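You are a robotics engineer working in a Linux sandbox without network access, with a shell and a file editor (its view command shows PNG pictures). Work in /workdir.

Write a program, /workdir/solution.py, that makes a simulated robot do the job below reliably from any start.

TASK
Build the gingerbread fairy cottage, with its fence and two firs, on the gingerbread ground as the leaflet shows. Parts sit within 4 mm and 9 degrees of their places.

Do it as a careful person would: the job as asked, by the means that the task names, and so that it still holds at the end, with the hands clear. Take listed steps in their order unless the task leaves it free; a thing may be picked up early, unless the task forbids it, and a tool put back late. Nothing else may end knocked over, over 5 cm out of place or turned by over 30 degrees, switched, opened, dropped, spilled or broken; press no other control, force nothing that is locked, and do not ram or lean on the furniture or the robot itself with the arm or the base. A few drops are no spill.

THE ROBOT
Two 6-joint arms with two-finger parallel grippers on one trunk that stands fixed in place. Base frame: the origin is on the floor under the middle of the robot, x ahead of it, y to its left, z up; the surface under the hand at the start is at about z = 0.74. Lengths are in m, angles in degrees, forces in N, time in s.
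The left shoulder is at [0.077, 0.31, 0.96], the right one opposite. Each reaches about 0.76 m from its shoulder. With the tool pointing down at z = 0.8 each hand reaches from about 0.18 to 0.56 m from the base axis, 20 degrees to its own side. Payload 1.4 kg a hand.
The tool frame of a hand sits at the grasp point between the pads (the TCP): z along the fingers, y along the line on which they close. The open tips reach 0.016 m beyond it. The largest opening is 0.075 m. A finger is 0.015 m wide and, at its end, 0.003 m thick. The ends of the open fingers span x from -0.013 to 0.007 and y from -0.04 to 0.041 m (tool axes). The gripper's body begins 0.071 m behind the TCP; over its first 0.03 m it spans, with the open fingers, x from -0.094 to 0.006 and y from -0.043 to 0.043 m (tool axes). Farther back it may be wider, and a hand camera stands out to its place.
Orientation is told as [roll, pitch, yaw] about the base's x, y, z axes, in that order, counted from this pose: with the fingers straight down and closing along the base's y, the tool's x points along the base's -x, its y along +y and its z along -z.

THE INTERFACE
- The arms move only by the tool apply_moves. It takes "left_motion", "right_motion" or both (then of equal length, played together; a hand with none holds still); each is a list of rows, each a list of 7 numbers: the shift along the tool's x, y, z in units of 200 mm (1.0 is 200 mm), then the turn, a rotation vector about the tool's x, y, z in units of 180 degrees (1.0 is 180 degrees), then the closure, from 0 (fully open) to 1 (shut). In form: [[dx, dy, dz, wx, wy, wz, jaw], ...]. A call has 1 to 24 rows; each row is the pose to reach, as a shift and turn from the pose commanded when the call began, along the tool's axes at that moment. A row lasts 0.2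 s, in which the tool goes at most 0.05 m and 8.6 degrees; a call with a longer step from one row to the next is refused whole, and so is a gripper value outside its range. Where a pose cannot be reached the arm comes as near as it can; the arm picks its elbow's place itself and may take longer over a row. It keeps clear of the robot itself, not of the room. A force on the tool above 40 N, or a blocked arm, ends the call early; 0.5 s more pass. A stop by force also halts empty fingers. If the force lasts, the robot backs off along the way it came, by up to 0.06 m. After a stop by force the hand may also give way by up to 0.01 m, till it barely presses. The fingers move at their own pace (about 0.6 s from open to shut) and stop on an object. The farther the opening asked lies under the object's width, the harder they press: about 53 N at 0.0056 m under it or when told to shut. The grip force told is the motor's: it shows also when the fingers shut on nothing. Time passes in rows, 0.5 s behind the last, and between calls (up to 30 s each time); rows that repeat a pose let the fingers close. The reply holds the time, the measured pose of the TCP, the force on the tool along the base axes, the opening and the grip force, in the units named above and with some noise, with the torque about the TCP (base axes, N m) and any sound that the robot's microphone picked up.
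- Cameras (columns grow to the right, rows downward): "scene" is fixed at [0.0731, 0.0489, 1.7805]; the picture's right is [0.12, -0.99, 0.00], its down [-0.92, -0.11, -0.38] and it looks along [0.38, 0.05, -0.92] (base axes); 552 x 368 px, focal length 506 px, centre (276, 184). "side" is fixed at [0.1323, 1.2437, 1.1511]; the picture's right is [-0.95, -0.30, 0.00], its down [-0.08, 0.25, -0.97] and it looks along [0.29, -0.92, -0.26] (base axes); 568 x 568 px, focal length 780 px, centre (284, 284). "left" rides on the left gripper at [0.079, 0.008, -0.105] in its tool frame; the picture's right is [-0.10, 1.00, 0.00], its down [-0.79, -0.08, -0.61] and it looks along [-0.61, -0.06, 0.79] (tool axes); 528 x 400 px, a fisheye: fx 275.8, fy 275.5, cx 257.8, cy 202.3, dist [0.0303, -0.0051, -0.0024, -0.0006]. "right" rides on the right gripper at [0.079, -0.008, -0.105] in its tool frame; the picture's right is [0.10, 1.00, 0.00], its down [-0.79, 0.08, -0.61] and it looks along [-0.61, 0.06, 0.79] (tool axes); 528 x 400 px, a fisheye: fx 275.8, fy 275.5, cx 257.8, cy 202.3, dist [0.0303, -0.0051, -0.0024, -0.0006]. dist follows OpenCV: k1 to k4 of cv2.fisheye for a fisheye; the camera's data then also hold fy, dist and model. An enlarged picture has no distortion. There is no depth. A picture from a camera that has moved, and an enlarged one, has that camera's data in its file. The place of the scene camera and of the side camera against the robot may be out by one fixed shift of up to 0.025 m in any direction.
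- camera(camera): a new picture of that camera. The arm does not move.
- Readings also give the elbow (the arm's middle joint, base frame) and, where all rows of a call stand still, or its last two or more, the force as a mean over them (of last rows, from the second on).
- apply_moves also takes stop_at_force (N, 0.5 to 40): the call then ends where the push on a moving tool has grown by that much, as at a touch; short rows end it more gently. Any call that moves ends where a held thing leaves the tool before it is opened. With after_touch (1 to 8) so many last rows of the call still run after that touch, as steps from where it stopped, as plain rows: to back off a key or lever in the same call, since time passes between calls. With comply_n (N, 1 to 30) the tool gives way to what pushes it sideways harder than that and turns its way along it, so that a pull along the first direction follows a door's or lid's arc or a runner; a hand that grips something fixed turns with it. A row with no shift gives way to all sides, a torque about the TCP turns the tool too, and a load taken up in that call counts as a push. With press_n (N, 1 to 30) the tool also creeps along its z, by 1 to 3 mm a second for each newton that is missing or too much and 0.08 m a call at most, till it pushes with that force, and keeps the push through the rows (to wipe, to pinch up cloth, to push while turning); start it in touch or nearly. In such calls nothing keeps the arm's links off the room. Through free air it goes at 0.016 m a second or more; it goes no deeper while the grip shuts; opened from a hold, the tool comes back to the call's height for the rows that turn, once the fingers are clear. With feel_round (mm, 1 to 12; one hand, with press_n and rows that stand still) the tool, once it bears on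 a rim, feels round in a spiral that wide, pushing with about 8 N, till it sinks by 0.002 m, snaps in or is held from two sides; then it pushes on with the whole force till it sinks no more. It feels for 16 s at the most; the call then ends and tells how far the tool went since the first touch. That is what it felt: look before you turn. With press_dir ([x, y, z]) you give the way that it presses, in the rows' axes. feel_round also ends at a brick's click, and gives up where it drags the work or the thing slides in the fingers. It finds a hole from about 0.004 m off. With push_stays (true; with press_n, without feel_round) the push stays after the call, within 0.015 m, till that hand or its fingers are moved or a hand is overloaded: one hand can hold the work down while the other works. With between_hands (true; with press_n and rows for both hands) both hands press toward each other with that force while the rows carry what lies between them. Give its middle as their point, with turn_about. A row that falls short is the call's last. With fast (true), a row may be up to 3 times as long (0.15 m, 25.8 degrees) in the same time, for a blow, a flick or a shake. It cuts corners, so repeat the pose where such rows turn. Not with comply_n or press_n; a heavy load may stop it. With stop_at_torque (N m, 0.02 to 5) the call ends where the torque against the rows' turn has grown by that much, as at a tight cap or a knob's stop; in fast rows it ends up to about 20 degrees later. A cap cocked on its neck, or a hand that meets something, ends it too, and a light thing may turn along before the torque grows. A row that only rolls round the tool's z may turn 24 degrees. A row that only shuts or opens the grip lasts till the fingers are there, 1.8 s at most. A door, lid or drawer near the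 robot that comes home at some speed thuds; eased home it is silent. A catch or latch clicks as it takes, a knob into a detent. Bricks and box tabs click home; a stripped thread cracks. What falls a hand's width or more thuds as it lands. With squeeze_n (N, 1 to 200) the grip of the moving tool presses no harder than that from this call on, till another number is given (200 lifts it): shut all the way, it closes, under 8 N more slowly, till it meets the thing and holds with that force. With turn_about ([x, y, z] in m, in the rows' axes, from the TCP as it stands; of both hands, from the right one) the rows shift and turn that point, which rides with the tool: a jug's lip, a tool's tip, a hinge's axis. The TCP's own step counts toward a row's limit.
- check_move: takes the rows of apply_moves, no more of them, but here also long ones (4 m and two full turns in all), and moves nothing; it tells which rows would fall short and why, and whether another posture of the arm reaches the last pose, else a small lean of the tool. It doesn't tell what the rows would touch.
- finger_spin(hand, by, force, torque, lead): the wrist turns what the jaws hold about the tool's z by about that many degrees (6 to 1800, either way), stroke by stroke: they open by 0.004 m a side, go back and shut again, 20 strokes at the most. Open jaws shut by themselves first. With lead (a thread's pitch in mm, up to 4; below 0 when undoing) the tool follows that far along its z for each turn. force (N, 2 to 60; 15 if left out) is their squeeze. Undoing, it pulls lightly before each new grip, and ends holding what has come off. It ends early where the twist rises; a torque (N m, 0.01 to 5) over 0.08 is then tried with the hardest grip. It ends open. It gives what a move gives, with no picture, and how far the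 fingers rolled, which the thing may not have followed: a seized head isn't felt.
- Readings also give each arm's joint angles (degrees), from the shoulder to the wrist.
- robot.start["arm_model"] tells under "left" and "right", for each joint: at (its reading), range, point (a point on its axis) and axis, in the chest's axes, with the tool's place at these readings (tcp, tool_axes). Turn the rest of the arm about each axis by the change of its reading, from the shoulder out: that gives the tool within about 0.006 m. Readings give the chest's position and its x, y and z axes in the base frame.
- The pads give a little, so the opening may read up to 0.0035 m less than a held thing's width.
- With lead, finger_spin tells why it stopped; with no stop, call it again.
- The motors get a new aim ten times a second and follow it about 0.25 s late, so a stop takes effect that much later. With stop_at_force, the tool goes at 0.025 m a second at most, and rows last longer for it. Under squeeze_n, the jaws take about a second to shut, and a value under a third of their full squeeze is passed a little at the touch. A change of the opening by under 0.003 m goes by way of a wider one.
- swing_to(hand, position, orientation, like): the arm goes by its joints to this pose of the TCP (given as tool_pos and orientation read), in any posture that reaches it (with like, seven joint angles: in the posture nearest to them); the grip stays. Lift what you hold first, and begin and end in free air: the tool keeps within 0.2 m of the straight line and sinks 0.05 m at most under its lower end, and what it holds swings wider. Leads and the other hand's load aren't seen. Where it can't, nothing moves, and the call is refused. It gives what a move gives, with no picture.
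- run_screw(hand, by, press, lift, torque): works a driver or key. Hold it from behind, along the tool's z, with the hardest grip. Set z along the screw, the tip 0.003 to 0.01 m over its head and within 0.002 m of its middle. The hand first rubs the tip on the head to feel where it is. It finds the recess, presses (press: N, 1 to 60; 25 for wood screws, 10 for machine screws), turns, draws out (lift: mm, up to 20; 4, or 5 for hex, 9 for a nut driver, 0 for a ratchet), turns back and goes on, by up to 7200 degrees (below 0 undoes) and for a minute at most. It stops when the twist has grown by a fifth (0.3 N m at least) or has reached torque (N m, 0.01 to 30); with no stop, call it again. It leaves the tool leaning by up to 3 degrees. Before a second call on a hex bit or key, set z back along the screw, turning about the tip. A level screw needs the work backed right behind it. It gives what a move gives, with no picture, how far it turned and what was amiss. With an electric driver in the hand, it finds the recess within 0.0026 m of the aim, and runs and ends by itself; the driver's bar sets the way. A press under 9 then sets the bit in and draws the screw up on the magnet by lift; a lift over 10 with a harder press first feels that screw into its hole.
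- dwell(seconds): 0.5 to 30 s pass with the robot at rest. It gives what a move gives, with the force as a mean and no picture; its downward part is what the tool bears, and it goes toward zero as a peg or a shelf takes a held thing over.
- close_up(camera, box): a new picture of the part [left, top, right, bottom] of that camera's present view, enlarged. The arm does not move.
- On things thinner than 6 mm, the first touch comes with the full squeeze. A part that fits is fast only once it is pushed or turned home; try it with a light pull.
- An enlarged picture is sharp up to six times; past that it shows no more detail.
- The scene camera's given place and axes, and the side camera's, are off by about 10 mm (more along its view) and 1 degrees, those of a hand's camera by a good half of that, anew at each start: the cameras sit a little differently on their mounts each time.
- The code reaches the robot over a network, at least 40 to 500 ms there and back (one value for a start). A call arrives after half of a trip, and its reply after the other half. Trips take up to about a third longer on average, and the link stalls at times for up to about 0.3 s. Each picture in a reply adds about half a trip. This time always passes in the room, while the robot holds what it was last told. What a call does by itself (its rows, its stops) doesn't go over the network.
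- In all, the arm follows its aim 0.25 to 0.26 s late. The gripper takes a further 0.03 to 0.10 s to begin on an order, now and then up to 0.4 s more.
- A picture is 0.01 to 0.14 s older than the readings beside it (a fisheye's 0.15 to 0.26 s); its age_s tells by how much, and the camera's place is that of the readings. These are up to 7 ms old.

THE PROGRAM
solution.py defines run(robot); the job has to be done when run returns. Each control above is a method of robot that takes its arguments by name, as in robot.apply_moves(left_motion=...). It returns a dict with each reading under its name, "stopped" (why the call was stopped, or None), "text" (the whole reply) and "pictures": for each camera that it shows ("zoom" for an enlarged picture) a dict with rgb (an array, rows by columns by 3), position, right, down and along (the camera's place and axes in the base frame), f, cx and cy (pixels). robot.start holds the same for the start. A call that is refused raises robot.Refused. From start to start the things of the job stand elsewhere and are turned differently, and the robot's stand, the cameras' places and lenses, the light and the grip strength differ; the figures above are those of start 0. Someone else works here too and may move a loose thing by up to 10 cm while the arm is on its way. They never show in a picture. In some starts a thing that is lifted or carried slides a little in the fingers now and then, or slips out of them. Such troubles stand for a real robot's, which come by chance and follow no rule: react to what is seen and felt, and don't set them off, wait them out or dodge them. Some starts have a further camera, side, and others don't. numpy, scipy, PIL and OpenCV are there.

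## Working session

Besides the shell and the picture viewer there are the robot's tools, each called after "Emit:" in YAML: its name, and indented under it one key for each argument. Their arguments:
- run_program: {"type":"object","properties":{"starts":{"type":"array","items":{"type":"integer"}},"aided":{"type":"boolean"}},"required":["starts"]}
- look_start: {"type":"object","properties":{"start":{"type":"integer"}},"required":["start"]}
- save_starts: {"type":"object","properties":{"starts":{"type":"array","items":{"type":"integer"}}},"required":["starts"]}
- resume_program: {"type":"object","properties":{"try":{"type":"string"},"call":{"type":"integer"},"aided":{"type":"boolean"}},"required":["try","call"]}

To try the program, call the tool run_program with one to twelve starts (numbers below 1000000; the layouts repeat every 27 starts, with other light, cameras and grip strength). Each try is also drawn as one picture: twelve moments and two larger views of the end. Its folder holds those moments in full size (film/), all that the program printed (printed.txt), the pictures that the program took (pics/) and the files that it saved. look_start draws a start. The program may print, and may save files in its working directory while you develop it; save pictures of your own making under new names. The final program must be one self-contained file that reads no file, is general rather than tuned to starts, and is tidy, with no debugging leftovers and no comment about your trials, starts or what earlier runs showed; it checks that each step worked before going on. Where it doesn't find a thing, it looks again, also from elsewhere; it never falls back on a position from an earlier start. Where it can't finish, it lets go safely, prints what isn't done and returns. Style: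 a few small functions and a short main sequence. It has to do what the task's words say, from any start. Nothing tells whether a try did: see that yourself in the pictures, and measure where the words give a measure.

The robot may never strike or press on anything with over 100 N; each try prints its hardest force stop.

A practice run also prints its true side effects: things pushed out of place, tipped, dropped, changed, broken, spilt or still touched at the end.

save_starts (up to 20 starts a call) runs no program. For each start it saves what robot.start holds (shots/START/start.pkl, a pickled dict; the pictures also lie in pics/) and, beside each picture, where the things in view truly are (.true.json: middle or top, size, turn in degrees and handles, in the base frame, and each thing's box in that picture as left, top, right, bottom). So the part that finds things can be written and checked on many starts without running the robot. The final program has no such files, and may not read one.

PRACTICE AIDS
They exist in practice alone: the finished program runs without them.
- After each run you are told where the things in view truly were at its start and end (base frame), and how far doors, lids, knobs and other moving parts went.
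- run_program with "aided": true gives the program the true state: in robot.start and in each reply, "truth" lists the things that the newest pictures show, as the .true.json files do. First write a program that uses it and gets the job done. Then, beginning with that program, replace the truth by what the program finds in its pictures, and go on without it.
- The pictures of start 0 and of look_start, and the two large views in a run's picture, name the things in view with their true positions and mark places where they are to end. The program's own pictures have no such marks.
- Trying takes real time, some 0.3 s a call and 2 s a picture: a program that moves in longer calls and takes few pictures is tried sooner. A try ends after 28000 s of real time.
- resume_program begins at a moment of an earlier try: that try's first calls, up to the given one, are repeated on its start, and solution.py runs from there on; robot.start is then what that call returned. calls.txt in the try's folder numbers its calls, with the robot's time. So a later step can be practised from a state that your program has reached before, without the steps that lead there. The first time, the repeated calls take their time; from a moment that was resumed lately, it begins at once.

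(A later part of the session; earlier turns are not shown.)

```bash
cd /workdir && ls && wc -l src/*.py dev/*.py
```

```text
build.sh
dev
lg
ls_truth.py
main.py
mk.sh
mont.py
pics
runs
shots
solution.py
src
start0
v
    90 src/10_geometry.py
   144 src/20_shapes.py
    43 src/25_parts.py
   231 src/30_vision.py
   214 src/40_arm.py
   167 src/50_room.py
   109 src/60_look.py
   158 src/65_find.py
   157 src/70_grips.py
   370 src/80_work.py
    52 dev/arm0.py
     1 dev/at.py
    16 dev/cal1.py
    32 dev/cal2.py
     1 dev/cal3.py
     7 dev/cheat.py
   120 dev/dv.py
     4 dev/ed.py
    65 dev/exp1.py
    30 dev/exp2.py
    14 dev/exp3.py
    14 dev/exp4.py
    35 dev/exp5.py
    27 dev/exp6.py
    18 dev/exp7.py
    32 dev/exp8.py
    10 dev/faces.py
    29 dev/fake.py
    47 dev/gfit.py
    47 dev/kin.py
    83 dev/log.py
    71 dev/mock.py
    27 dev/reach.py
    26 dev/rec.py
    21 dev/resume.py
    64 dev/shp.py
     8 dev/smoke.py
    17 dev/t1.py
    10 dev/t10.py
    28 dev/t11.py
    11 dev/t12.py
     9 dev/t13.py
    30 dev/t14.py
    32 dev/t15.py
    21 dev/t16.py
    10 dev/t17.py
     9 dev/t18.py
     7 dev/t19.py
     4 dev/t2.py
    24 dev/t20.py
    14 dev/t21.py
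    31 dev/t22.py
    12 dev/t23.py
     2 dev/t24.py
    21 dev/t25.py
    18 dev/t26.py
    13 dev/t27.py
    14 dev/t28.py
    22 dev/t3.py
    16 dev/t30.py
     6 dev/t31.py
     9 dev/t32.py
    12 dev/t33.py
    11 dev/t34.py
    11 dev/t35.py
     9 dev/t36.py
     8 dev/t37.py
    15 dev/t38.py
    13 dev/t39.py
    12 dev/t4.py
    41 dev/t40.py
    22 dev/t5.py
    17 dev/t6.py
    10 dev/t7.py
    14 dev/t8.py
    15 dev/t9.py
    35 dev/util.py
  3219 total
```

```bash
cd /workdir && cat src/80_work.py
```

```text
# ---------------------------------------------------------------- handling the parts

def let_go(room, arm, grip):
    """Opens the fingers a little for the part to settle between them, then as far as there is room, and draws them back."""
    arm.load = None
    arm.play([arm.q])
    away = arm.T @ shift(z=-grip.back - 3)
    obstacles = np.r_[room.things(), room.limbs(room.other(arm))]
    roomy = [wide for wide in (28, 38, 50) if keeps_off(hand(wide), np.array([arm.T, away]), obstacles).min() > 6]
    arm.jaws(max(arm.opening, min(grip.width + 4, WIDEST)), rows=4)
    arm.jaws(max([grip.opening] + roomy))
    arm.slide(away, pace=0.25, rest=1)


def approach(room, arm, grip, part, views, within=np.eye(4)):
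    """Brings the open hand to a part, looks once more and puts the fingers round it. Gives the tool's pose on the part."""
    expected = part.T @ within @ grip.T
    arm.opening = grip.opening
    room.travel(arm, arm.solve(part.T @ within @ grip.away), rest=1)
    if not measure(room, [part], views + [snap(room, arm, part.centre, part.shape.radius + 15)]):
        raise Trouble(f"the {part.shape.name} is no longer where it was")
    goal, trim = part.T @ within @ grip.T, np.zeros(6)
    if norm(gap(expected, goal) * (1, 1, 1, 1.5, 1.5, 1.5)) > 18:
        raise Trouble(f"the {part.shape.name} has moved")
    arm.slide(goal @ shift(z=-grip.back))
    try:
        arm.slide(goal @ shift(z=-12), pace=0.25)
        for _ in range(3):
            passed, miss = arm.stroke(goal @ shift(z=-10), goal, 1.5, trim)
            if passed > -1.5 and norm(gap(goal, arm.T)[:2]) < 2:
                break
            trim += 0.8 * miss
        if passed < -3.5:
            raise Trouble(f"something is in the way of the fingers at the {part.shape.name}")
    except Trouble:
        arm.slide(goal @ shift(z=-grip.back), pace=0.25)
        raise
    return grip.T @ nudge(gap(goal, arm.T) * (1, 0, 1, 0, 1, 0))


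def grasp(room, hold, part, views):
    arm, grip = hold.arm, hold.grip
    held = approach(room, arm, grip, part, views)
    arm.clasp()
    part.squash = np.maximum(part.squash, np.eye(3)[np.abs(held[:3, 1]).argmax()] * max(1.8 / grip.width, 0.04))
    if not max(grip.width * 0.9 - 4, 2.5) < arm.width < grip.width + 3:
        let_go(room, arm, grip)
        raise Trouble(f"the fingers missed the {part.shape.name}")
    arm.load, arm.grasp, part.built = part, held, False


def pick(room, hold, part, views):
    arm, rise = hold.arm, headroom(room, part)
    room.park(room.other(arm))
    grasp(room, hold, part, views)
    arm.slide(shift(z=rise) @ arm.tool(arm.aim), pace=0.25)


def meeting(room, giver, hold):
    """A posture of the giver in which the other arm can take the part over, and its weight does not twist the grip."""
    part, taker = giver.load, hold.arm
    turns = Rotation.random(30000, RANDOM.integers(1000)).as_rotvec(degrees=True)
    middles = RANDOM.uniform((260, -120, 880), (500, 160, 1020), (30000, 3))
    poses = pose(middles, turns) @ pose(-part.shape.middle)
    q = np.array([[arm.solve(poses @ grip.T), arm.solve(poses @ grip.away)] for arm, grip in ((giver, giver.grip), (taker, hold.grip))])
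    tool = poses @ giver.grasp
    lever = np.cross(middles - tool[:, :3, 3], tool[:, :3, 1])[:, 2]
    cost = strain(q).max(1).sum(0) + rows_between(giver.q, q[0, 0]) / 20 + rows_between(taker.q, q[1, 0]) / 40 + abs(lever) / 20
    obstacles = room.things(but=[part])
    for k in np.argsort(cost)[:40]:
        between = norm(giver.balls(q[0, 0, k])[:, None] - taker.balls(q[1, 0, k])).min()
        space = min(room.clearance(giver, q[0, :, k], obstacles).min(), room.clearance(taker, q[1, :, k], obstacles).min())
        if cost[k] < 100 and between > 120 and space > 25:
            return q[0, 0, k]
    raise Trouble("the hands find no place to meet")


def hand_over(room, giver, hold):
    part, taker = giver.load, hold.arm
    room.park(taker)
    room.travel(giver, meeting(room, giver, hold), rest=1)
    views = [snap(room, giver, part.centre, part.shape.radius + 15)]
    if not examine(room, taker, [part], views, least=2):
        raise Trouble(f"the {part.shape.name} cannot be made out in the hand")
    if not takeover(giver.grip, hold, least=1):
        raise Trouble(f"the {part.shape.name} has shifted in the hand")
    grasp(room, hold, part, views)
    let_go(room, giver, giver.grip)


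def set_down(room, arm):
    """Lays what a hand holds on a free spot of the table, as flat as the grip allows."""
    part, turns = arm.load, Rotation.random(20000, RANDOM.integers(1000)).as_rotvec(degrees=True)
    poses = pose(RANDOM.uniform((220, -400, 0), (520, 450, 0), (20000, 3)), turns) @ pose(-part.shape.middle)
    heights = TABLE + 10 - put(poses, thin(part.shape.cloud, 80))[..., 2].min(1)
    poses[:, 2, 3] += heights
    q = arm.solve(np.stack([poses @ arm.grasp, poses @ arm.grip.away, shift(z=50) @ poses @ arm.grasp], 1))
    cost, obstacles = strain(q).max(1) + heights / 5, room.things(but=[part])
    taken = np.r_[obstacles[:, :2], put(room.ground.T, GROUND.cloud)[:, :2]][::5]
    for k in np.argsort(cost)[:np.sum(cost < 100)]:
        free = norm(taken - put(poses[k], part.shape.middle[None])[0, :2]).min() > part.shape.radius + 35
        if free and room.clearance(arm, q[k], obstacles, hand(arm.grip.opening)).min() > 3:
            room.travel(arm, q[k, 2])
            arm.slide(poses[k] @ arm.grasp, pace=0.25, rest=1)
            return let_go(room, arm, arm.grip)
    raise Trouble(f"no free spot for the {part.shape.name}")


# ---------------------------------------------------------------- putting the parts in

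def twin_of(room, part, T):
    """Of a part's place and its twin, the one that is nearer to the pose T."""
    return min(twins(part.shape, part.place), key=lambda twin: norm(gap(room.ground.T @ twin, T)[3:]))


def offset(room, part, point):
    """How a point of the part lies off its place, and how the part is turned, in the place's axes."""
    off = gap(room.ground.T @ twin_of(room, part, part.T) @ pose(point), part.T @ pose(point))
    off[5] *= part.shape is not ROLL
    return off


def seated(room, part):
    """Whether a part sits well within the limits. A plate cannot be far out along its slot, nor too deep in it."""
    off = offset(room, part, part.shape.middle)
    if part.shape not in (ROOF, ROLL):
        off[:2] *= 0.5, 1 if off[1] > 0 else 0.5
    elif part.shape is ROLL and room.holder(part):
        off[:2] *= 1, 0.3
    return norm(off[:3]) < 3 and norm(off[3:]) < 5


def leaning(room, part):
    """Whether a plate has its foot down in its slot, however it leans."""
    off = offset(room, part, (0, 6, 0))
    return part.shape not in (ROOF, ROLL) and norm(off[:3] * (0.5, 1, 0.7)) < 3.5 and norm(off[4:]) < 5 and abs(off[3]) < 30


def start_in(arm, part, goal, aside, trim):
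    """Dabs a plate lightly at the mouth of its slot, and tells if it went in.

    A tab goes with one corner first, well inside the slot, and is then drawn to the slot's end.
    """
    mouth = shift(z=part.entry) @ goal @ shift(z=aside)
    first = mouth
    if part.place[2, 3] < 0:
        foot = part.shape.prisms[0].loops[0]
        half = foot[foot[:, 1] == 0, 0].max()
        first = mouth @ shift(half - 1.5) @ spin(Z, -min(np.degrees(2.2 / half), 3.5)) @ shift(-half)
    arm.slide(shift(z=10) @ first @ arm.grasp)
    _, miss = arm.stroke(shift(z=9) @ first @ arm.grasp, first @ arm.grasp, 4, trim)
    trim += 0.6 * miss
    if first is not mouth:
        steps = nudge(np.array([(3.5, -4, 0, 0, 0, 0), (3.5, -4.5, 0, 0, 0, 0), (3, -5.5, 0, 0, 0, 0)]))
        arm.play(arm.solve(first @ steps @ arm.grasp) + trim)
    return (first - part.T)[2, 3] > 2.5


def push_home(arm, part, goal, trim):
    """Lowers a plate in stages, with a little circling that grows where it sticks. Tells if it got down."""
    height, sway = part.entry - 5, 1.2
    while sway < 5:
        heights = np.linspace(height, max(height - 14, -4), 9)[1:]
        turn = np.arange(8) * np.pi / 2.5
        circling = np.c_[np.cos(turn), np.sin(turn), np.zeros(8)] * sway * np.linspace(1.5, 0, 8)[:, None].clip(0, 1)
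        arm.play(arm.solve(goal @ pose(circling[:, [0, 2, 1]] + np.outer(heights, Y)) @ arm.grasp) + trim)
        over = (part.T - goal)[2, 3]
        if heights[-1] == -4 and over < 2:
            return True
        height, sway = (height, sway + 1.8) if over > heights[-1] + 5.9 else (heights[-1], sway)
    return False


def lay_on(arm, part, goal, trim):
    """Lowers a roof into its hooks, or the roll to just over the ridge, where the fingers would meet the roofs."""
    end = shift(z=3 * (part.shape is ROLL)) @ goal @ arm.grasp
    arm.slide(shift(z=part.entry) @ end)
    for _ in range(4):
        passed, miss = arm.stroke(shift(z=part.entry - 1) @ end, end, 2, trim)
        if norm((arm.T - end)[:2, 3]) < 1.5:
            break
        trim += 0.6 * miss
    return passed > -2.5


def watch(room, arm, part, wanted=lambda: True):
    """Measures a part and the ground with both cameras."""
    observer, radius = room.other(arm), part.shape.radius + 46
    target = (part.centre + put(room.ground.T @ part.place, part.shape.middle[None])[0]) / 2
    return examine(room, observer, [part, room.ground], [snap(room, each, target, radius) for each in (observer, arm)], 2, wanted)


def insert(room, arm, part, place):
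    """Puts the held part into a place, which is told in the ground's frame, while the other hand watches."""
    observer, trim = room.other(arm), np.zeros(6)
    room.park(observer)
    hover = shift(z=part.entry + HOVER) @ room.ground.T @ place @ arm.grasp
    room.travel(arm, arm.solve(hover))
    arm.bound = np.array([hover, room.ground.T @ place @ arm.grasp, room.ground.T @ place @ arm.grip.away])
    try:
        target = put(room.ground.T @ place, part.shape.middle[None])[0] + (0, 0, part.entry / 2)
        vantage(room, observer, [part, room.ground], target, part.shape.radius + 46, [(arm.T @ arm.mount)[:3, 3]])
        for aside in 0, 0, 0.8, -0.8, 0, 1.5, -1.5:
            if not watch(room, arm, part):
                raise Trouble(f"the {part.shape.name} cannot be made out over its place")
            goal = room.ground.T @ place
            try:
                if part.shape in (ROOF, ROLL):
                    down = lay_on(arm, part, goal, trim)
                else:
                    down = start_in(arm, part, goal, aside, trim) and push_home(arm, part, goal, trim)
                if down and watch(room, arm, part, lambda: seated(room, part)):
                    let_go(room, arm, arm.grip)
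                    return watch(room, arm, part, lambda: seated(room, part))
            finally:
                if arm.load:
                    arm.slide(shift(z=(hover - arm.tool(arm.aim))[2, 3]) @ arm.tool(arm.aim), pace=0.25, rest=2)
    finally:
        arm.bound = arm.bound[:0]
    raise Trouble(f"the {part.shape.name} does not go in")


def straighten(room, part, views):
    """Sets a leaning plate upright, with fingers that close round it but do not grip it."""
    place = twin_of(room, part, part.T)
    ways = [Grip(part.shape, grip.T, width, grip.cost + 30 / width - grip.T[1, 3] / 15)
            for grip in grips(part.shape) if grip.width == 7 for width in (20, 38, 60)]
    found = holds(room, Part(part.shape), room.ground.T @ place, 0, ways)
    if not found:
        raise Trouble(f"no hand can set the {part.shape.name} upright")
    hold = min(found, key=lambda hold: hold.cost + hold.grip.cost + RANDOM.random())
    room.park(room.other(hold.arm))
    approach(room, hold.arm, hold.grip, room.ground, views, within=place)
    for opening in np.linspace(hold.grip.opening, 9.5, 4)[1:]:
        hold.arm.jaws(opening, rows=2)
    part.T = room.ground.T @ place
    let_go(room, hold.arm, Grip(part.shape, hold.grip.T, 7))


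def carry_in(room, part, views, whim):
    """Takes a part up, hands it over as need be and puts it in. Tells if it sits."""
    hold = plan(room, part, whim)
    if hold is None:
        if room.holder(part):
            set_down(room, room.holder(part))
        raise Trouble(f"no hand can bring the {part.shape.name} to its place")
    if not room.holder(part):
        pick(room, hold, part, views)
    while isinstance(hold.then, Hold):
        hand_over(room, hold.arm, hold.then)
        hold = hold.then
    return insert(room, hold.arm, part, twin_of(room, part, hold.then))


def build(room, part, attempts=10):
    """Brings a part into its place from wherever it is, and tries again where a step does not work."""
    for attempt in range(attempts):
        try:
            if attempt:
                locate_ground(room)
            held = room.holder(part)
            views = [] if held else locate(room, part)
            if not held and not seated(room, part) and leaning(room, part):
                straighten(room, part, views)
            elif not held and seated(room, part) or carry_in(room, part, views, whim=min(attempt, 3)):
                part.built = True
                return
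        except Trouble as trouble:
            print(f"{trouble}; trying again")
    raise Trouble(f"the {part.shape.name} could not be put in")


# ---------------------------------------------------------------- the job

def hooks(way):
    """Grips on the ground with one finger in a slot and the other in the air, to pull it along the way (its own axes)."""
    found = []
    for x, y, *halves in RINGS:
        slot, half = shift(x, y, -8) @ spin(Z, 90 * np.argmax(halves)), max(halves) - 17
        lengthwise = way @ slot[:3, 0]
        for spot in np.linspace(-half, half, 5) if abs(lengthwise) < 0.45 else [half * np.sign(lengthwise)]:
            pin = slot @ shift(spot)
            cost = abs(np.cross(pin[:3, 3], way)[2]) / 15 - pin[:3, 3] @ way / 40
            for flip, side, lean in grid((0, 180), (1, -1), (-15, 0, 15)):
                T = pin @ spin(Z, flip) @ spin(Y, lean) @ DOWN @ spin(X, 14 * side) @ shift(0, -side * 38, -16)
                found.append(Grip(GROUND, T, WIDEST, cost + abs(lean) / 15 - 3 * T[:3, 2] @ way))
    return found


def wanted_pull(room):
    """The shift that brings the ground's far edge within easy reach, as far as no part lies in the way."""
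    T = room.ground.T
    far = put(T, grid((-160, 160), (-110, 110), (0,)))[:, 0].max() - 560
    pull = np.array([-far, np.clip(50 - T[1, 3], -0.4 * far, 0.4 * far), 0])
    shares = np.linspace(0, 1, 21)
    points = put(inv(pose(np.outer(shares, pull)) @ T), room.things()[len(room.leaflet):, :3])
    space = box_distance(points[..., :2], (-160, -110), (160, 110)).min(1)
    return pull * shares[np.cumprod(space > min(25, space[0] - 3)).sum() - 1]


def draw_ground_near(room):
    """Pulls the ground nearer, with a finger in one of its slots, if the hands could not reach all over it."""
    for _ in range(4):
        pull = wanted_pull(room)
        if pull[0] > -30:
            return
        with contextlib.suppress(Trouble):
            views = locate_ground(room)
            found = holds(room, room.ground, room.ground.T, 0, hooks(unit(pull) @ room.ground.T[:3, :3]))
            if not found:
                return
            hold = min(found, key=lambda hold: hold.cost + hold.grip.cost + 0.5 * RANDOM.random())
            arm = hold.arm
            room.park(room.other(arm))
            approach(room, arm, hold.grip, room.ground, views)
            start, end = arm.T, pose(pull) @ arm.T
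            try:
                for _ in range(4):
                    arm.slide(pose((end - arm.T)[:3, 3] * (1, 1, 0)) @ arm.tool(arm.aim), pace=0.1, rest=2)
                    if (end - arm.T)[:3, 3] @ unit(pull) < 8:
                        break
            finally:
                room.found(room.ground, pose((arm.T - start)[:3, 3] * (1, 1, 0)) @ room.ground.T)
                arm.play([arm.q] * 2)
                arm.slide(arm.T @ shift(z=-35), pace=0.25)
        locate_ground(room)


def secure(room, parts):
    """Checks parts that are built in and mends them. One that cannot be mended but is still in stays as it is."""
    for part in parts:
        try:
            build(room, part, attempts=4)
        except Trouble:
            if not part.built:
                raise
            print(f"The {part.shape.name} may not sit well.")


def assemble(room):
    """Follows the leaflet. Of like parts the nearest goes first, to the farthest of their places."""
    for step in LEAFLET:
        if step[0][0] is step[-1][0]:
            step = sorted(step, key=lambda item: -(room.ground.T @ item[1])[0, 3])
        for shape, place, entry in step:
            part = min((part for part in room.parts if part.shape is shape and part.place is None), key=lambda part: part.centre[0])
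            part.place, part.entry = place, entry
            secure(room, [other for other in room.parts if other.built and other.shape is not WALL and
                          shape.distance(put(inv(place) @ other.place, other.shape.cloud)).min() < 3])
            build(room, part)
    secure(room, [part for part in room.parts if part.shape is not WALL])


def run(robot):
    room = Room(robot)
    try:
        for arm in room.arms:
            arm.anchor()
            room.park(arm)
        learn_arms(room, glimpse(robot))
        survey(room)
        draw_ground_near(room)
        assemble(room)
    except Trouble as trouble:
        print(f"Stopped because {trouble}. Not built in:", ", ".join(part.shape.name for part in room.parts if not part.built))
    for arm in room.arms:
        with contextlib.suppress(Trouble):
            if arm.load:
                set_down(room, arm)
            room.park(arm)
```

```bash
cd /workdir && cat src/10_geometry.py src/20_shapes.py src/25_parts.py
```

```text
"""Builds the gingerbread fairy cottage in the order of its leaflet.

Every part is found and measured by fitting its outline and icing to pictures of the hand cameras.
One hand carries a part while the other watches it go into its place.
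Lengths are in mm and angles in degrees; a pose is a 4 x 4 matrix, or a stack of them.
"""
import contextlib
import functools

import cv2
import numpy as np
from scipy.ndimage import gaussian_filter1d
from scipy.optimize import least_squares
from scipy.spatial.transform import Rotation

X, Y, Z = np.eye(3)
TABLE, RACKED, RACK, LAWN = 740.0, 746.0, 758.0, 762.0  # heights: table, foot of a racked plate, a rack, the ground
RANDOM = np.random.default_rng(1)


class Trouble(Exception):
    """A step did not work."""


# ---------------------------------------------------------------- poses

def pose(origin=(0, 0, 0), turn=(0, 0, 0)):
    """The pose with this origin and this rotation vector."""
    origin, turn = np.broadcast_arrays(np.asarray(origin, float), np.asarray(turn, float))
    T = np.zeros(origin.shape[:-1] + (4, 4))
    axes = Rotation.from_rotvec(np.radians(turn).reshape(-1, 3)).as_matrix()
    T[..., :3, :3] = axes.reshape(origin.shape + (3,))
    T[..., :3, 3] = origin
    T[..., 3, 3] = 1
    return T


def spin(axis, angle):
    """The pose turned about X, Y or Z."""
    angle = np.radians(angle)
    i, j = (axis.argmax() + 1) % 3, (axis.argmax() + 2) % 3
    T = np.zeros(np.shape(angle) + (4, 4)) + np.eye(4)
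    T[..., i, i] = T[..., j, j] = np.cos(angle)
    T[..., j, i], T[..., i, j] = np.sin(angle), -np.sin(angle)
    return T


def shift(x=0.0, y=0.0, z=0.0):
    return np.array([[1.0, 0, 0, x], [0, 1, 0, y], [0, 0, 1, z], [0, 0, 0, 1]])


def nudge(six):
    """The pose for six numbers: a shift and a rotation vector."""
    return pose(six[..., :3], six[..., 3:])


def inv(T):
    return np.linalg.inv(T)


def gap(A, B):
    """The shift and the rotation vector from pose A to pose B, in A's axes."""
    D = inv(A) @ B
    turn = Rotation.from_matrix(D[..., :3, :3].reshape(-1, 3, 3)).as_rotvec(degrees=True)
    return np.concatenate([D[..., :3, 3], turn.reshape(D.shape[:-2] + (3,))], -1)


def put(T, points):
    """Points of the frame T, in the frame that T is told in."""
    return points @ np.swapaxes(T[..., :3, :3], -1, -2) + T[..., None, :3, 3]


def norm(v):
    return np.sqrt(np.einsum("...i,...i", v, v))


def unit(v):
    return v / (norm(v)[..., None] + 1e-12)


def grid(*axes):
    """All combinations of the axes' values, one to a row."""
    return np.stack(np.meshgrid(*axes, indexing="ij"), -1).reshape(-1, len(axes))


def thin(rows, count):
    """At most about count of the rows, evenly spread."""
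    return rows[::max(1, round(len(rows) / count))]


# ---------------------------------------------------------------- shapes

def along(line, step):
    """Points spread along a polyline, with the direction of the line at each."""
    line = np.asarray(line, float)
    points, ways = [], []
    for a, b in zip(line, line[1:]):
        count = max(1, round(norm(b - a) / step))
        points += [a + (b - a) * (k + 0.5) / count for k in range(count)]
        ways += [unit(b - a)] * count
    return np.array(points), np.array(ways)


def lifted(flat, z):
    return np.c_[flat, np.full(len(flat), z)]


class Prism:
    """A counter-clockwise outline in x and y, with clockwise holes, that fills z from low to high."""

    def __init__(self, colour, outline, holes=(), low=-3.5, high=3.5):
        self.colour, self.low, self.high = colour, low, high
        self.loops = [np.array(loop, float) for loop in (outline, *holes)]
        self.corner = self.loops[0].min(0) - 30
        size = (self.loops[0].max(0) + 30 - self.corner) * 2
        inside = np.zeros(size[::-1].astype(int), np.uint8)
        cv2.fillPoly(inside, [np.int32((loop - self.corner) * 32) for loop in self.loops], 1, shift=4)
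        self.field = (cv2.distanceTransform(1 - inside, cv2.DIST_L2, 5)
                      - cv2.distanceTransform(inside, cv2.DIST_L2, 5)) / 2

    def rim(self, points):
        """How far the points lie outside the outline, seen along z."""
        cell = ((points[..., :2] - self.corner) * 2 + 0.5).astype(np.int32)
        rows, columns = self.field.shape
        return self.field[cell[..., 1].clip(0, rows - 1), cell[..., 0].clip(0, columns - 1)]

    def distance(self, points):
        return np.maximum(self.rim(points), np.maximum(self.low - points[..., 2], points[..., 2] - self.high))

    def edges(self, step):
        """Points on the edges: for each its place, the edge's direction and the normals of its two faces."""
        rows = []
        for loop in self.loops:
            points, ways = along([*loop, loop[0]], step)
            ways = lifted(ways, 0)
            for z, face in (self.low, -Z), (self.high, Z):
                rows.append(np.stack([lifted(points, z), ways, np.cross(ways, Z), face + 0 * ways], 1))
            sides = np.cross(lifted(unit(np.roll(loop, -1, 0) - loop), 0), Z)
            if self.high - self.low > 10:
                for z in np.arange(self.low + step / 2, self.high, step):
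                    rows.append(np.stack([lifted(loop, z), Z + 0 * sides, sides, np.roll(sides, 1, 0)], 1))
        return np.concatenate(rows)

    def faces(self, step):
        """Points spread over the inside of both faces."""
        low, high = self.loops[0].min(0), self.loops[0].max(0)
        flat = grid(*[np.arange(a + (b - a) % step / 2, b, step) for a, b in zip(low, high)])
        flat = flat[self.rim(flat) < -2]
        return np.r_[lifted(flat, self.low), lifted(flat, self.high)]


def probes(groups):
    """Rows of a point and what a picture earns there for the first material, the second and icing."""
    groups = [(thin(points, 60), earns) for points, earns in groups]
    return np.float32([[*point, *np.divide(earns, len(points))] for points, earns in groups for point in points])


class Shape:
    """Prisms, with lines of icing on the faces of the first.

    spans are where fingers that come from a face can hold it: x, y, the direction they close in, and the width.
    necks are where fingers that come from the top can hold it by both edges: y, and the width.
    covers are flat polygons that stand for it in a picture.
    """

    def __init__(self, name, prisms, icing=(), spans=(), necks=(), covers=None, step=2.5, faces=(-1, 1)):
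        self.name, self.prisms, self.spans, self.necks, body = name, prisms, spans, necks, prisms[0]
        self.covers = [lifted(body.loops[0], z) for z in (body.low, body.high)] if covers is None else covers
        self.colour = body.colour
        self.edges = [prism.edges(step) for prism in prisms]
        self.icing = np.zeros((0, 3, 3))  # place, direction, normal of the face
        for line in icing:
            points, ways = along(line, step)
            for face in faces:
                rows = [lifted(points, face * (body.high + BEAD)), lifted(ways, 0), np.tile(face * Z, (len(points), 1))]
                self.icing = np.r_[self.icing, np.stack(rows, 1)]
        self.cloud = np.concatenate([e[::2, 0] for e in self.edges] + [prism.faces(8) for prism in prisms])
        self.middle = (self.cloud.min(0) + self.cloud.max(0)).round() / 2
        self.radius = norm(self.cloud - self.middle).max()
        self.probes = self.face_probes() if icing else self.rod_probes()

    def face_probes(self):
        body = self.prisms[0]
        face, icing = (points[points[:, 2] > body.high - 1] for points in (body.faces(4), self.icing[:, 0]))
        plain = face[norm(face[:, None] - icing).min(1) > 4]
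        edges = self.edges[0][self.edges[0][:, 3, 2] > 0.5]
        around = edges[:, 0] + 7 * edges[:, 2]
        alone = 1.5 if self.colour == "red" else 0.4  # other parts may show behind one of their own colour
        groups = [(plain, (1, 0, -1)), (icing, (0, 0, 1.5)), (around[body.rim(around) > 5], (-alone, 0, 0))]
        return probes(groups + [(prism.faces(3), (0, 0.5, 0)) for prism in self.prisms[1:]])

    def rod_probes(self):
        end = self.prisms[0].high
        length = np.linspace(2 - end, end - 2, 25)
        return probes([(grid((-3, 3), (0,), length), (2.2, 0, 0)), (grid((-12, 12), (0,), length), (-2.2, 0, 0)),
                       (grid((0,), (0,), (-end - 9, -end - 5, end + 5, end + 9)), (-0.6, 0, 0))])

    def distance(self, points):
        return np.min([prism.distance(points) for prism in self.prisms], 0)


def mirrored(*half):
    """The whole outline for its right half."""
    return [*half, *[(-x, y) for x, y in half[::-1] if x]]


def arc(x, y, radius, start, end, pieces):
    angles = np.radians(np.linspace(start, end, pieces + 1))
    return [(x + radius * np.cos(a), y + radius * np.sin(a)) for a in angles]


def frame(x, y, half_x, half_y):
    return [(x + a * half_x, y + b * half_y) for a, b in ((1, -1), (1, 1), (-1, 1), (-1, -1), (1, -1))]


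def scallops(left, right, y, count, sag):
    """A line that hangs in bows between two ends."""
    t = np.linspace(0, count, 4 * count + 1)
    return np.c_[left + (right - left) * t / count, y - sag * np.abs(np.sin(np.pi * t))]


def tiers(y):
    return [(x, y + up) for x, up in ((36, 0), (36, 3), (19.1, 30.6), (28.2, 30.6), (12.2, 56.8), (19.3, 56.8))]


def snow(y):
    return [scallops(8 * side, end * side, y + up, 2, 5) for side in (1, -1) for end, up in ((26, 17.8), (21, 41))]


def lattice():
    ends = [(c, max(-41, c - 55), min(41, c + 55)) for c in range(-78, 79, 26)]
    return [[(a, slope * (a - c)), (b, slope * (b - c))] for c, a, b in ends for slope in (1, -1)]


BEAD = 0.5  # height of an icing line's middle over its face
GABLE = mirrored((58, 0), (58, 29.5), (72, 47.6), (78, 64.4), (72.8, 69.5), (66.4, 63.1), (46.9, 82.6), (46.9, 40.6),
                 (37.6, 40.6), (37.6, 84), (35, 94.5), (0, 129.6))
GABLE_ICING = [[(-32.5, 90), (0, 122.5), (32.5, 90)], scallops(-30, 30, 84, 4, 5)]
DOORWAY_GABLE = Shape("doorway gable", [Prism("ginger", GABLE, [[(15.2, 14.3), (-15.2, 14.3), *arc(0, 46.6, 15.2, 180, 0, 6)]])],
                      GABLE_ICING + [[(18, 11.7), (-18, 11.7), *arc(0, 47, 18, 180, 0, 6), (18, 11.7)]],
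                      spans=[(0, 7, 90, 14), (36.5, 23, 0, 43), (-36.5, 23, 0, 43)], necks=[(91.5, 72)])
WINDOW_GABLE = Shape("window gable", [Prism("ginger", GABLE, [arc(0, 52, 12.7, 360, 30, 11)])],
                     GABLE_ICING + [arc(0, 52, 15, 0, 360, 12)], spans=[(0, 21, 90, 42)], necks=[(91.5, 72)])
WALL = Shape("wall", [Prism("ginger", mirrored((34, 0), (35.7, 1.7), (35.7, 30.8), (44.7, 30.8), (44.7, 1.7), (46.4, 0), (58, 0), (58, 60)))],
             [frame(0, 33.2, 14, 12.2), [(0, 21), (0, 45.4)], [(-14, 33.2), (14, 33.2)], scallops(-32, 32, 56.7, 4, 5.2)],
             spans=[(x, 30, 90, 60) for x in (-20, 0, 20)])
DOOR = Shape("door", [Prism("red", [(-15, 0), (15, 0), *arc(0, 42.6, 15, 0, 180, 6)])],
             [[(-10.2, 16.5), (10.2, 16.5), *arc(0, 42.9, 10.2, 0, 180, 6), (-10.2, 16.5)]],
             spans=[(0, 14, 0, 30), (0, 34, 0, 30)], necks=[(36, 30)], step=1.5)
FENCE = Shape("fence", [Prism("ginger", mirrored((45, 0), (45, 39), (36, 50), (27, 39), (18, 50), (9, 39), (0, 50)))],
              [[(x, 15), (x, 41)] for x in range(-36, 37, 18)] + [[(-42, 31.7), (42, 31.7)]],
              spans=[(x, 25, 90, 50) for x in (-18, 0, 18)])
FORK = Shape("forked fir half", [Prism("fir", mirrored((24, 0), (24, 12), *tiers(12), (10.7, 84), (6.6, 84), (4.6, 82), (4.6, 47.4)))],
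             snow(12), spans=[(0, 43, 0, 56), (0, 4, 0, 48)], necks=[(67, 38)])
POINT = Shape("pointed fir half", [Prism("fir", mirrored((4.6, 37.2), (4.6, 2), (6.6, 0), *tiers(0), (0, 92)))],
              snow(0) + [scallops(-11, 11, 68.8, 2, 5.2)], spans=[(0, 31, 0, 56), (0, 57, 0, 38)], necks=[(55, 38)])
ROOF = Shape("roof", [Prism("cocoa", frame(0, 0, 46, 60)[:4]), Prism("red", arc(0, 0, 8.8, 0, 345, 23), low=3.5, high=18)],
             lattice(), step=4, faces=(1,))
ROLL = Shape("ridge roll", [Prism("wafer", arc(0, 0, 6.5, 0, 345, 23), low=-60, high=60)], covers=[])
RINGS = [(-55, 65, 61, 6), (-55, -15, 61, 6), (-76, -41, 6, 18), (0, -80, 48, 6), (95, 52, 27, 6), (98, -45, 27, 6)]
GROUND = Shape("ground", [Prism("lawn", [corner for k, (x, y) in enumerate(frame(0, 0, 140, 90)[:4])
                                         for corner in arc(x, y, 10, 90 * k - 90, 90 * k, 2)], low=-15.5, high=0)],
               [frame(*ring) for ring in RINGS], step=4, faces=(1,),
               covers=[lifted(frame(0, 0, 166, 116) + frame(0, 0, 146, 96), -19)])

# The leaflet: each part, its place on the ground, and how far above that place it first meets something.
UPRIGHT, CROSSWISE = spin(X, 90), spin(Z, 90) @ spin(X, 90)
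LEAFLET = [
    [(DOORWAY_GABLE, shift(-55, -15, -12) @ UPRIGHT, 12), (WINDOW_GABLE, shift(-55, 65, -12) @ UPRIGHT, 12)],
    [(WALL, shift(x, 25, 0) @ CROSSWISE, 80) for x in (-96.2, -13.8)],
    [(FENCE, shift(0, -80, -12) @ UPRIGHT, 12), (DOOR, shift(-76, -41, -12) @ CROSSWISE, 12)],
    [(ROOF, shift(-55 + 36 * side, 25, 86.8) @ spin(Y, 45 * side), 10) for side in (-1, 1)],
    [(ROLL, shift(-55, 25, 125) @ UPRIGHT, 12)],
    [(FORK, shift(x, y, -12) @ UPRIGHT, 12) for x, y, _, _ in RINGS[4:]],
    [(POINT, shift(x, y, 0) @ CROSSWISE, 72) for x, y, _, _ in RINGS[4:]]]
```

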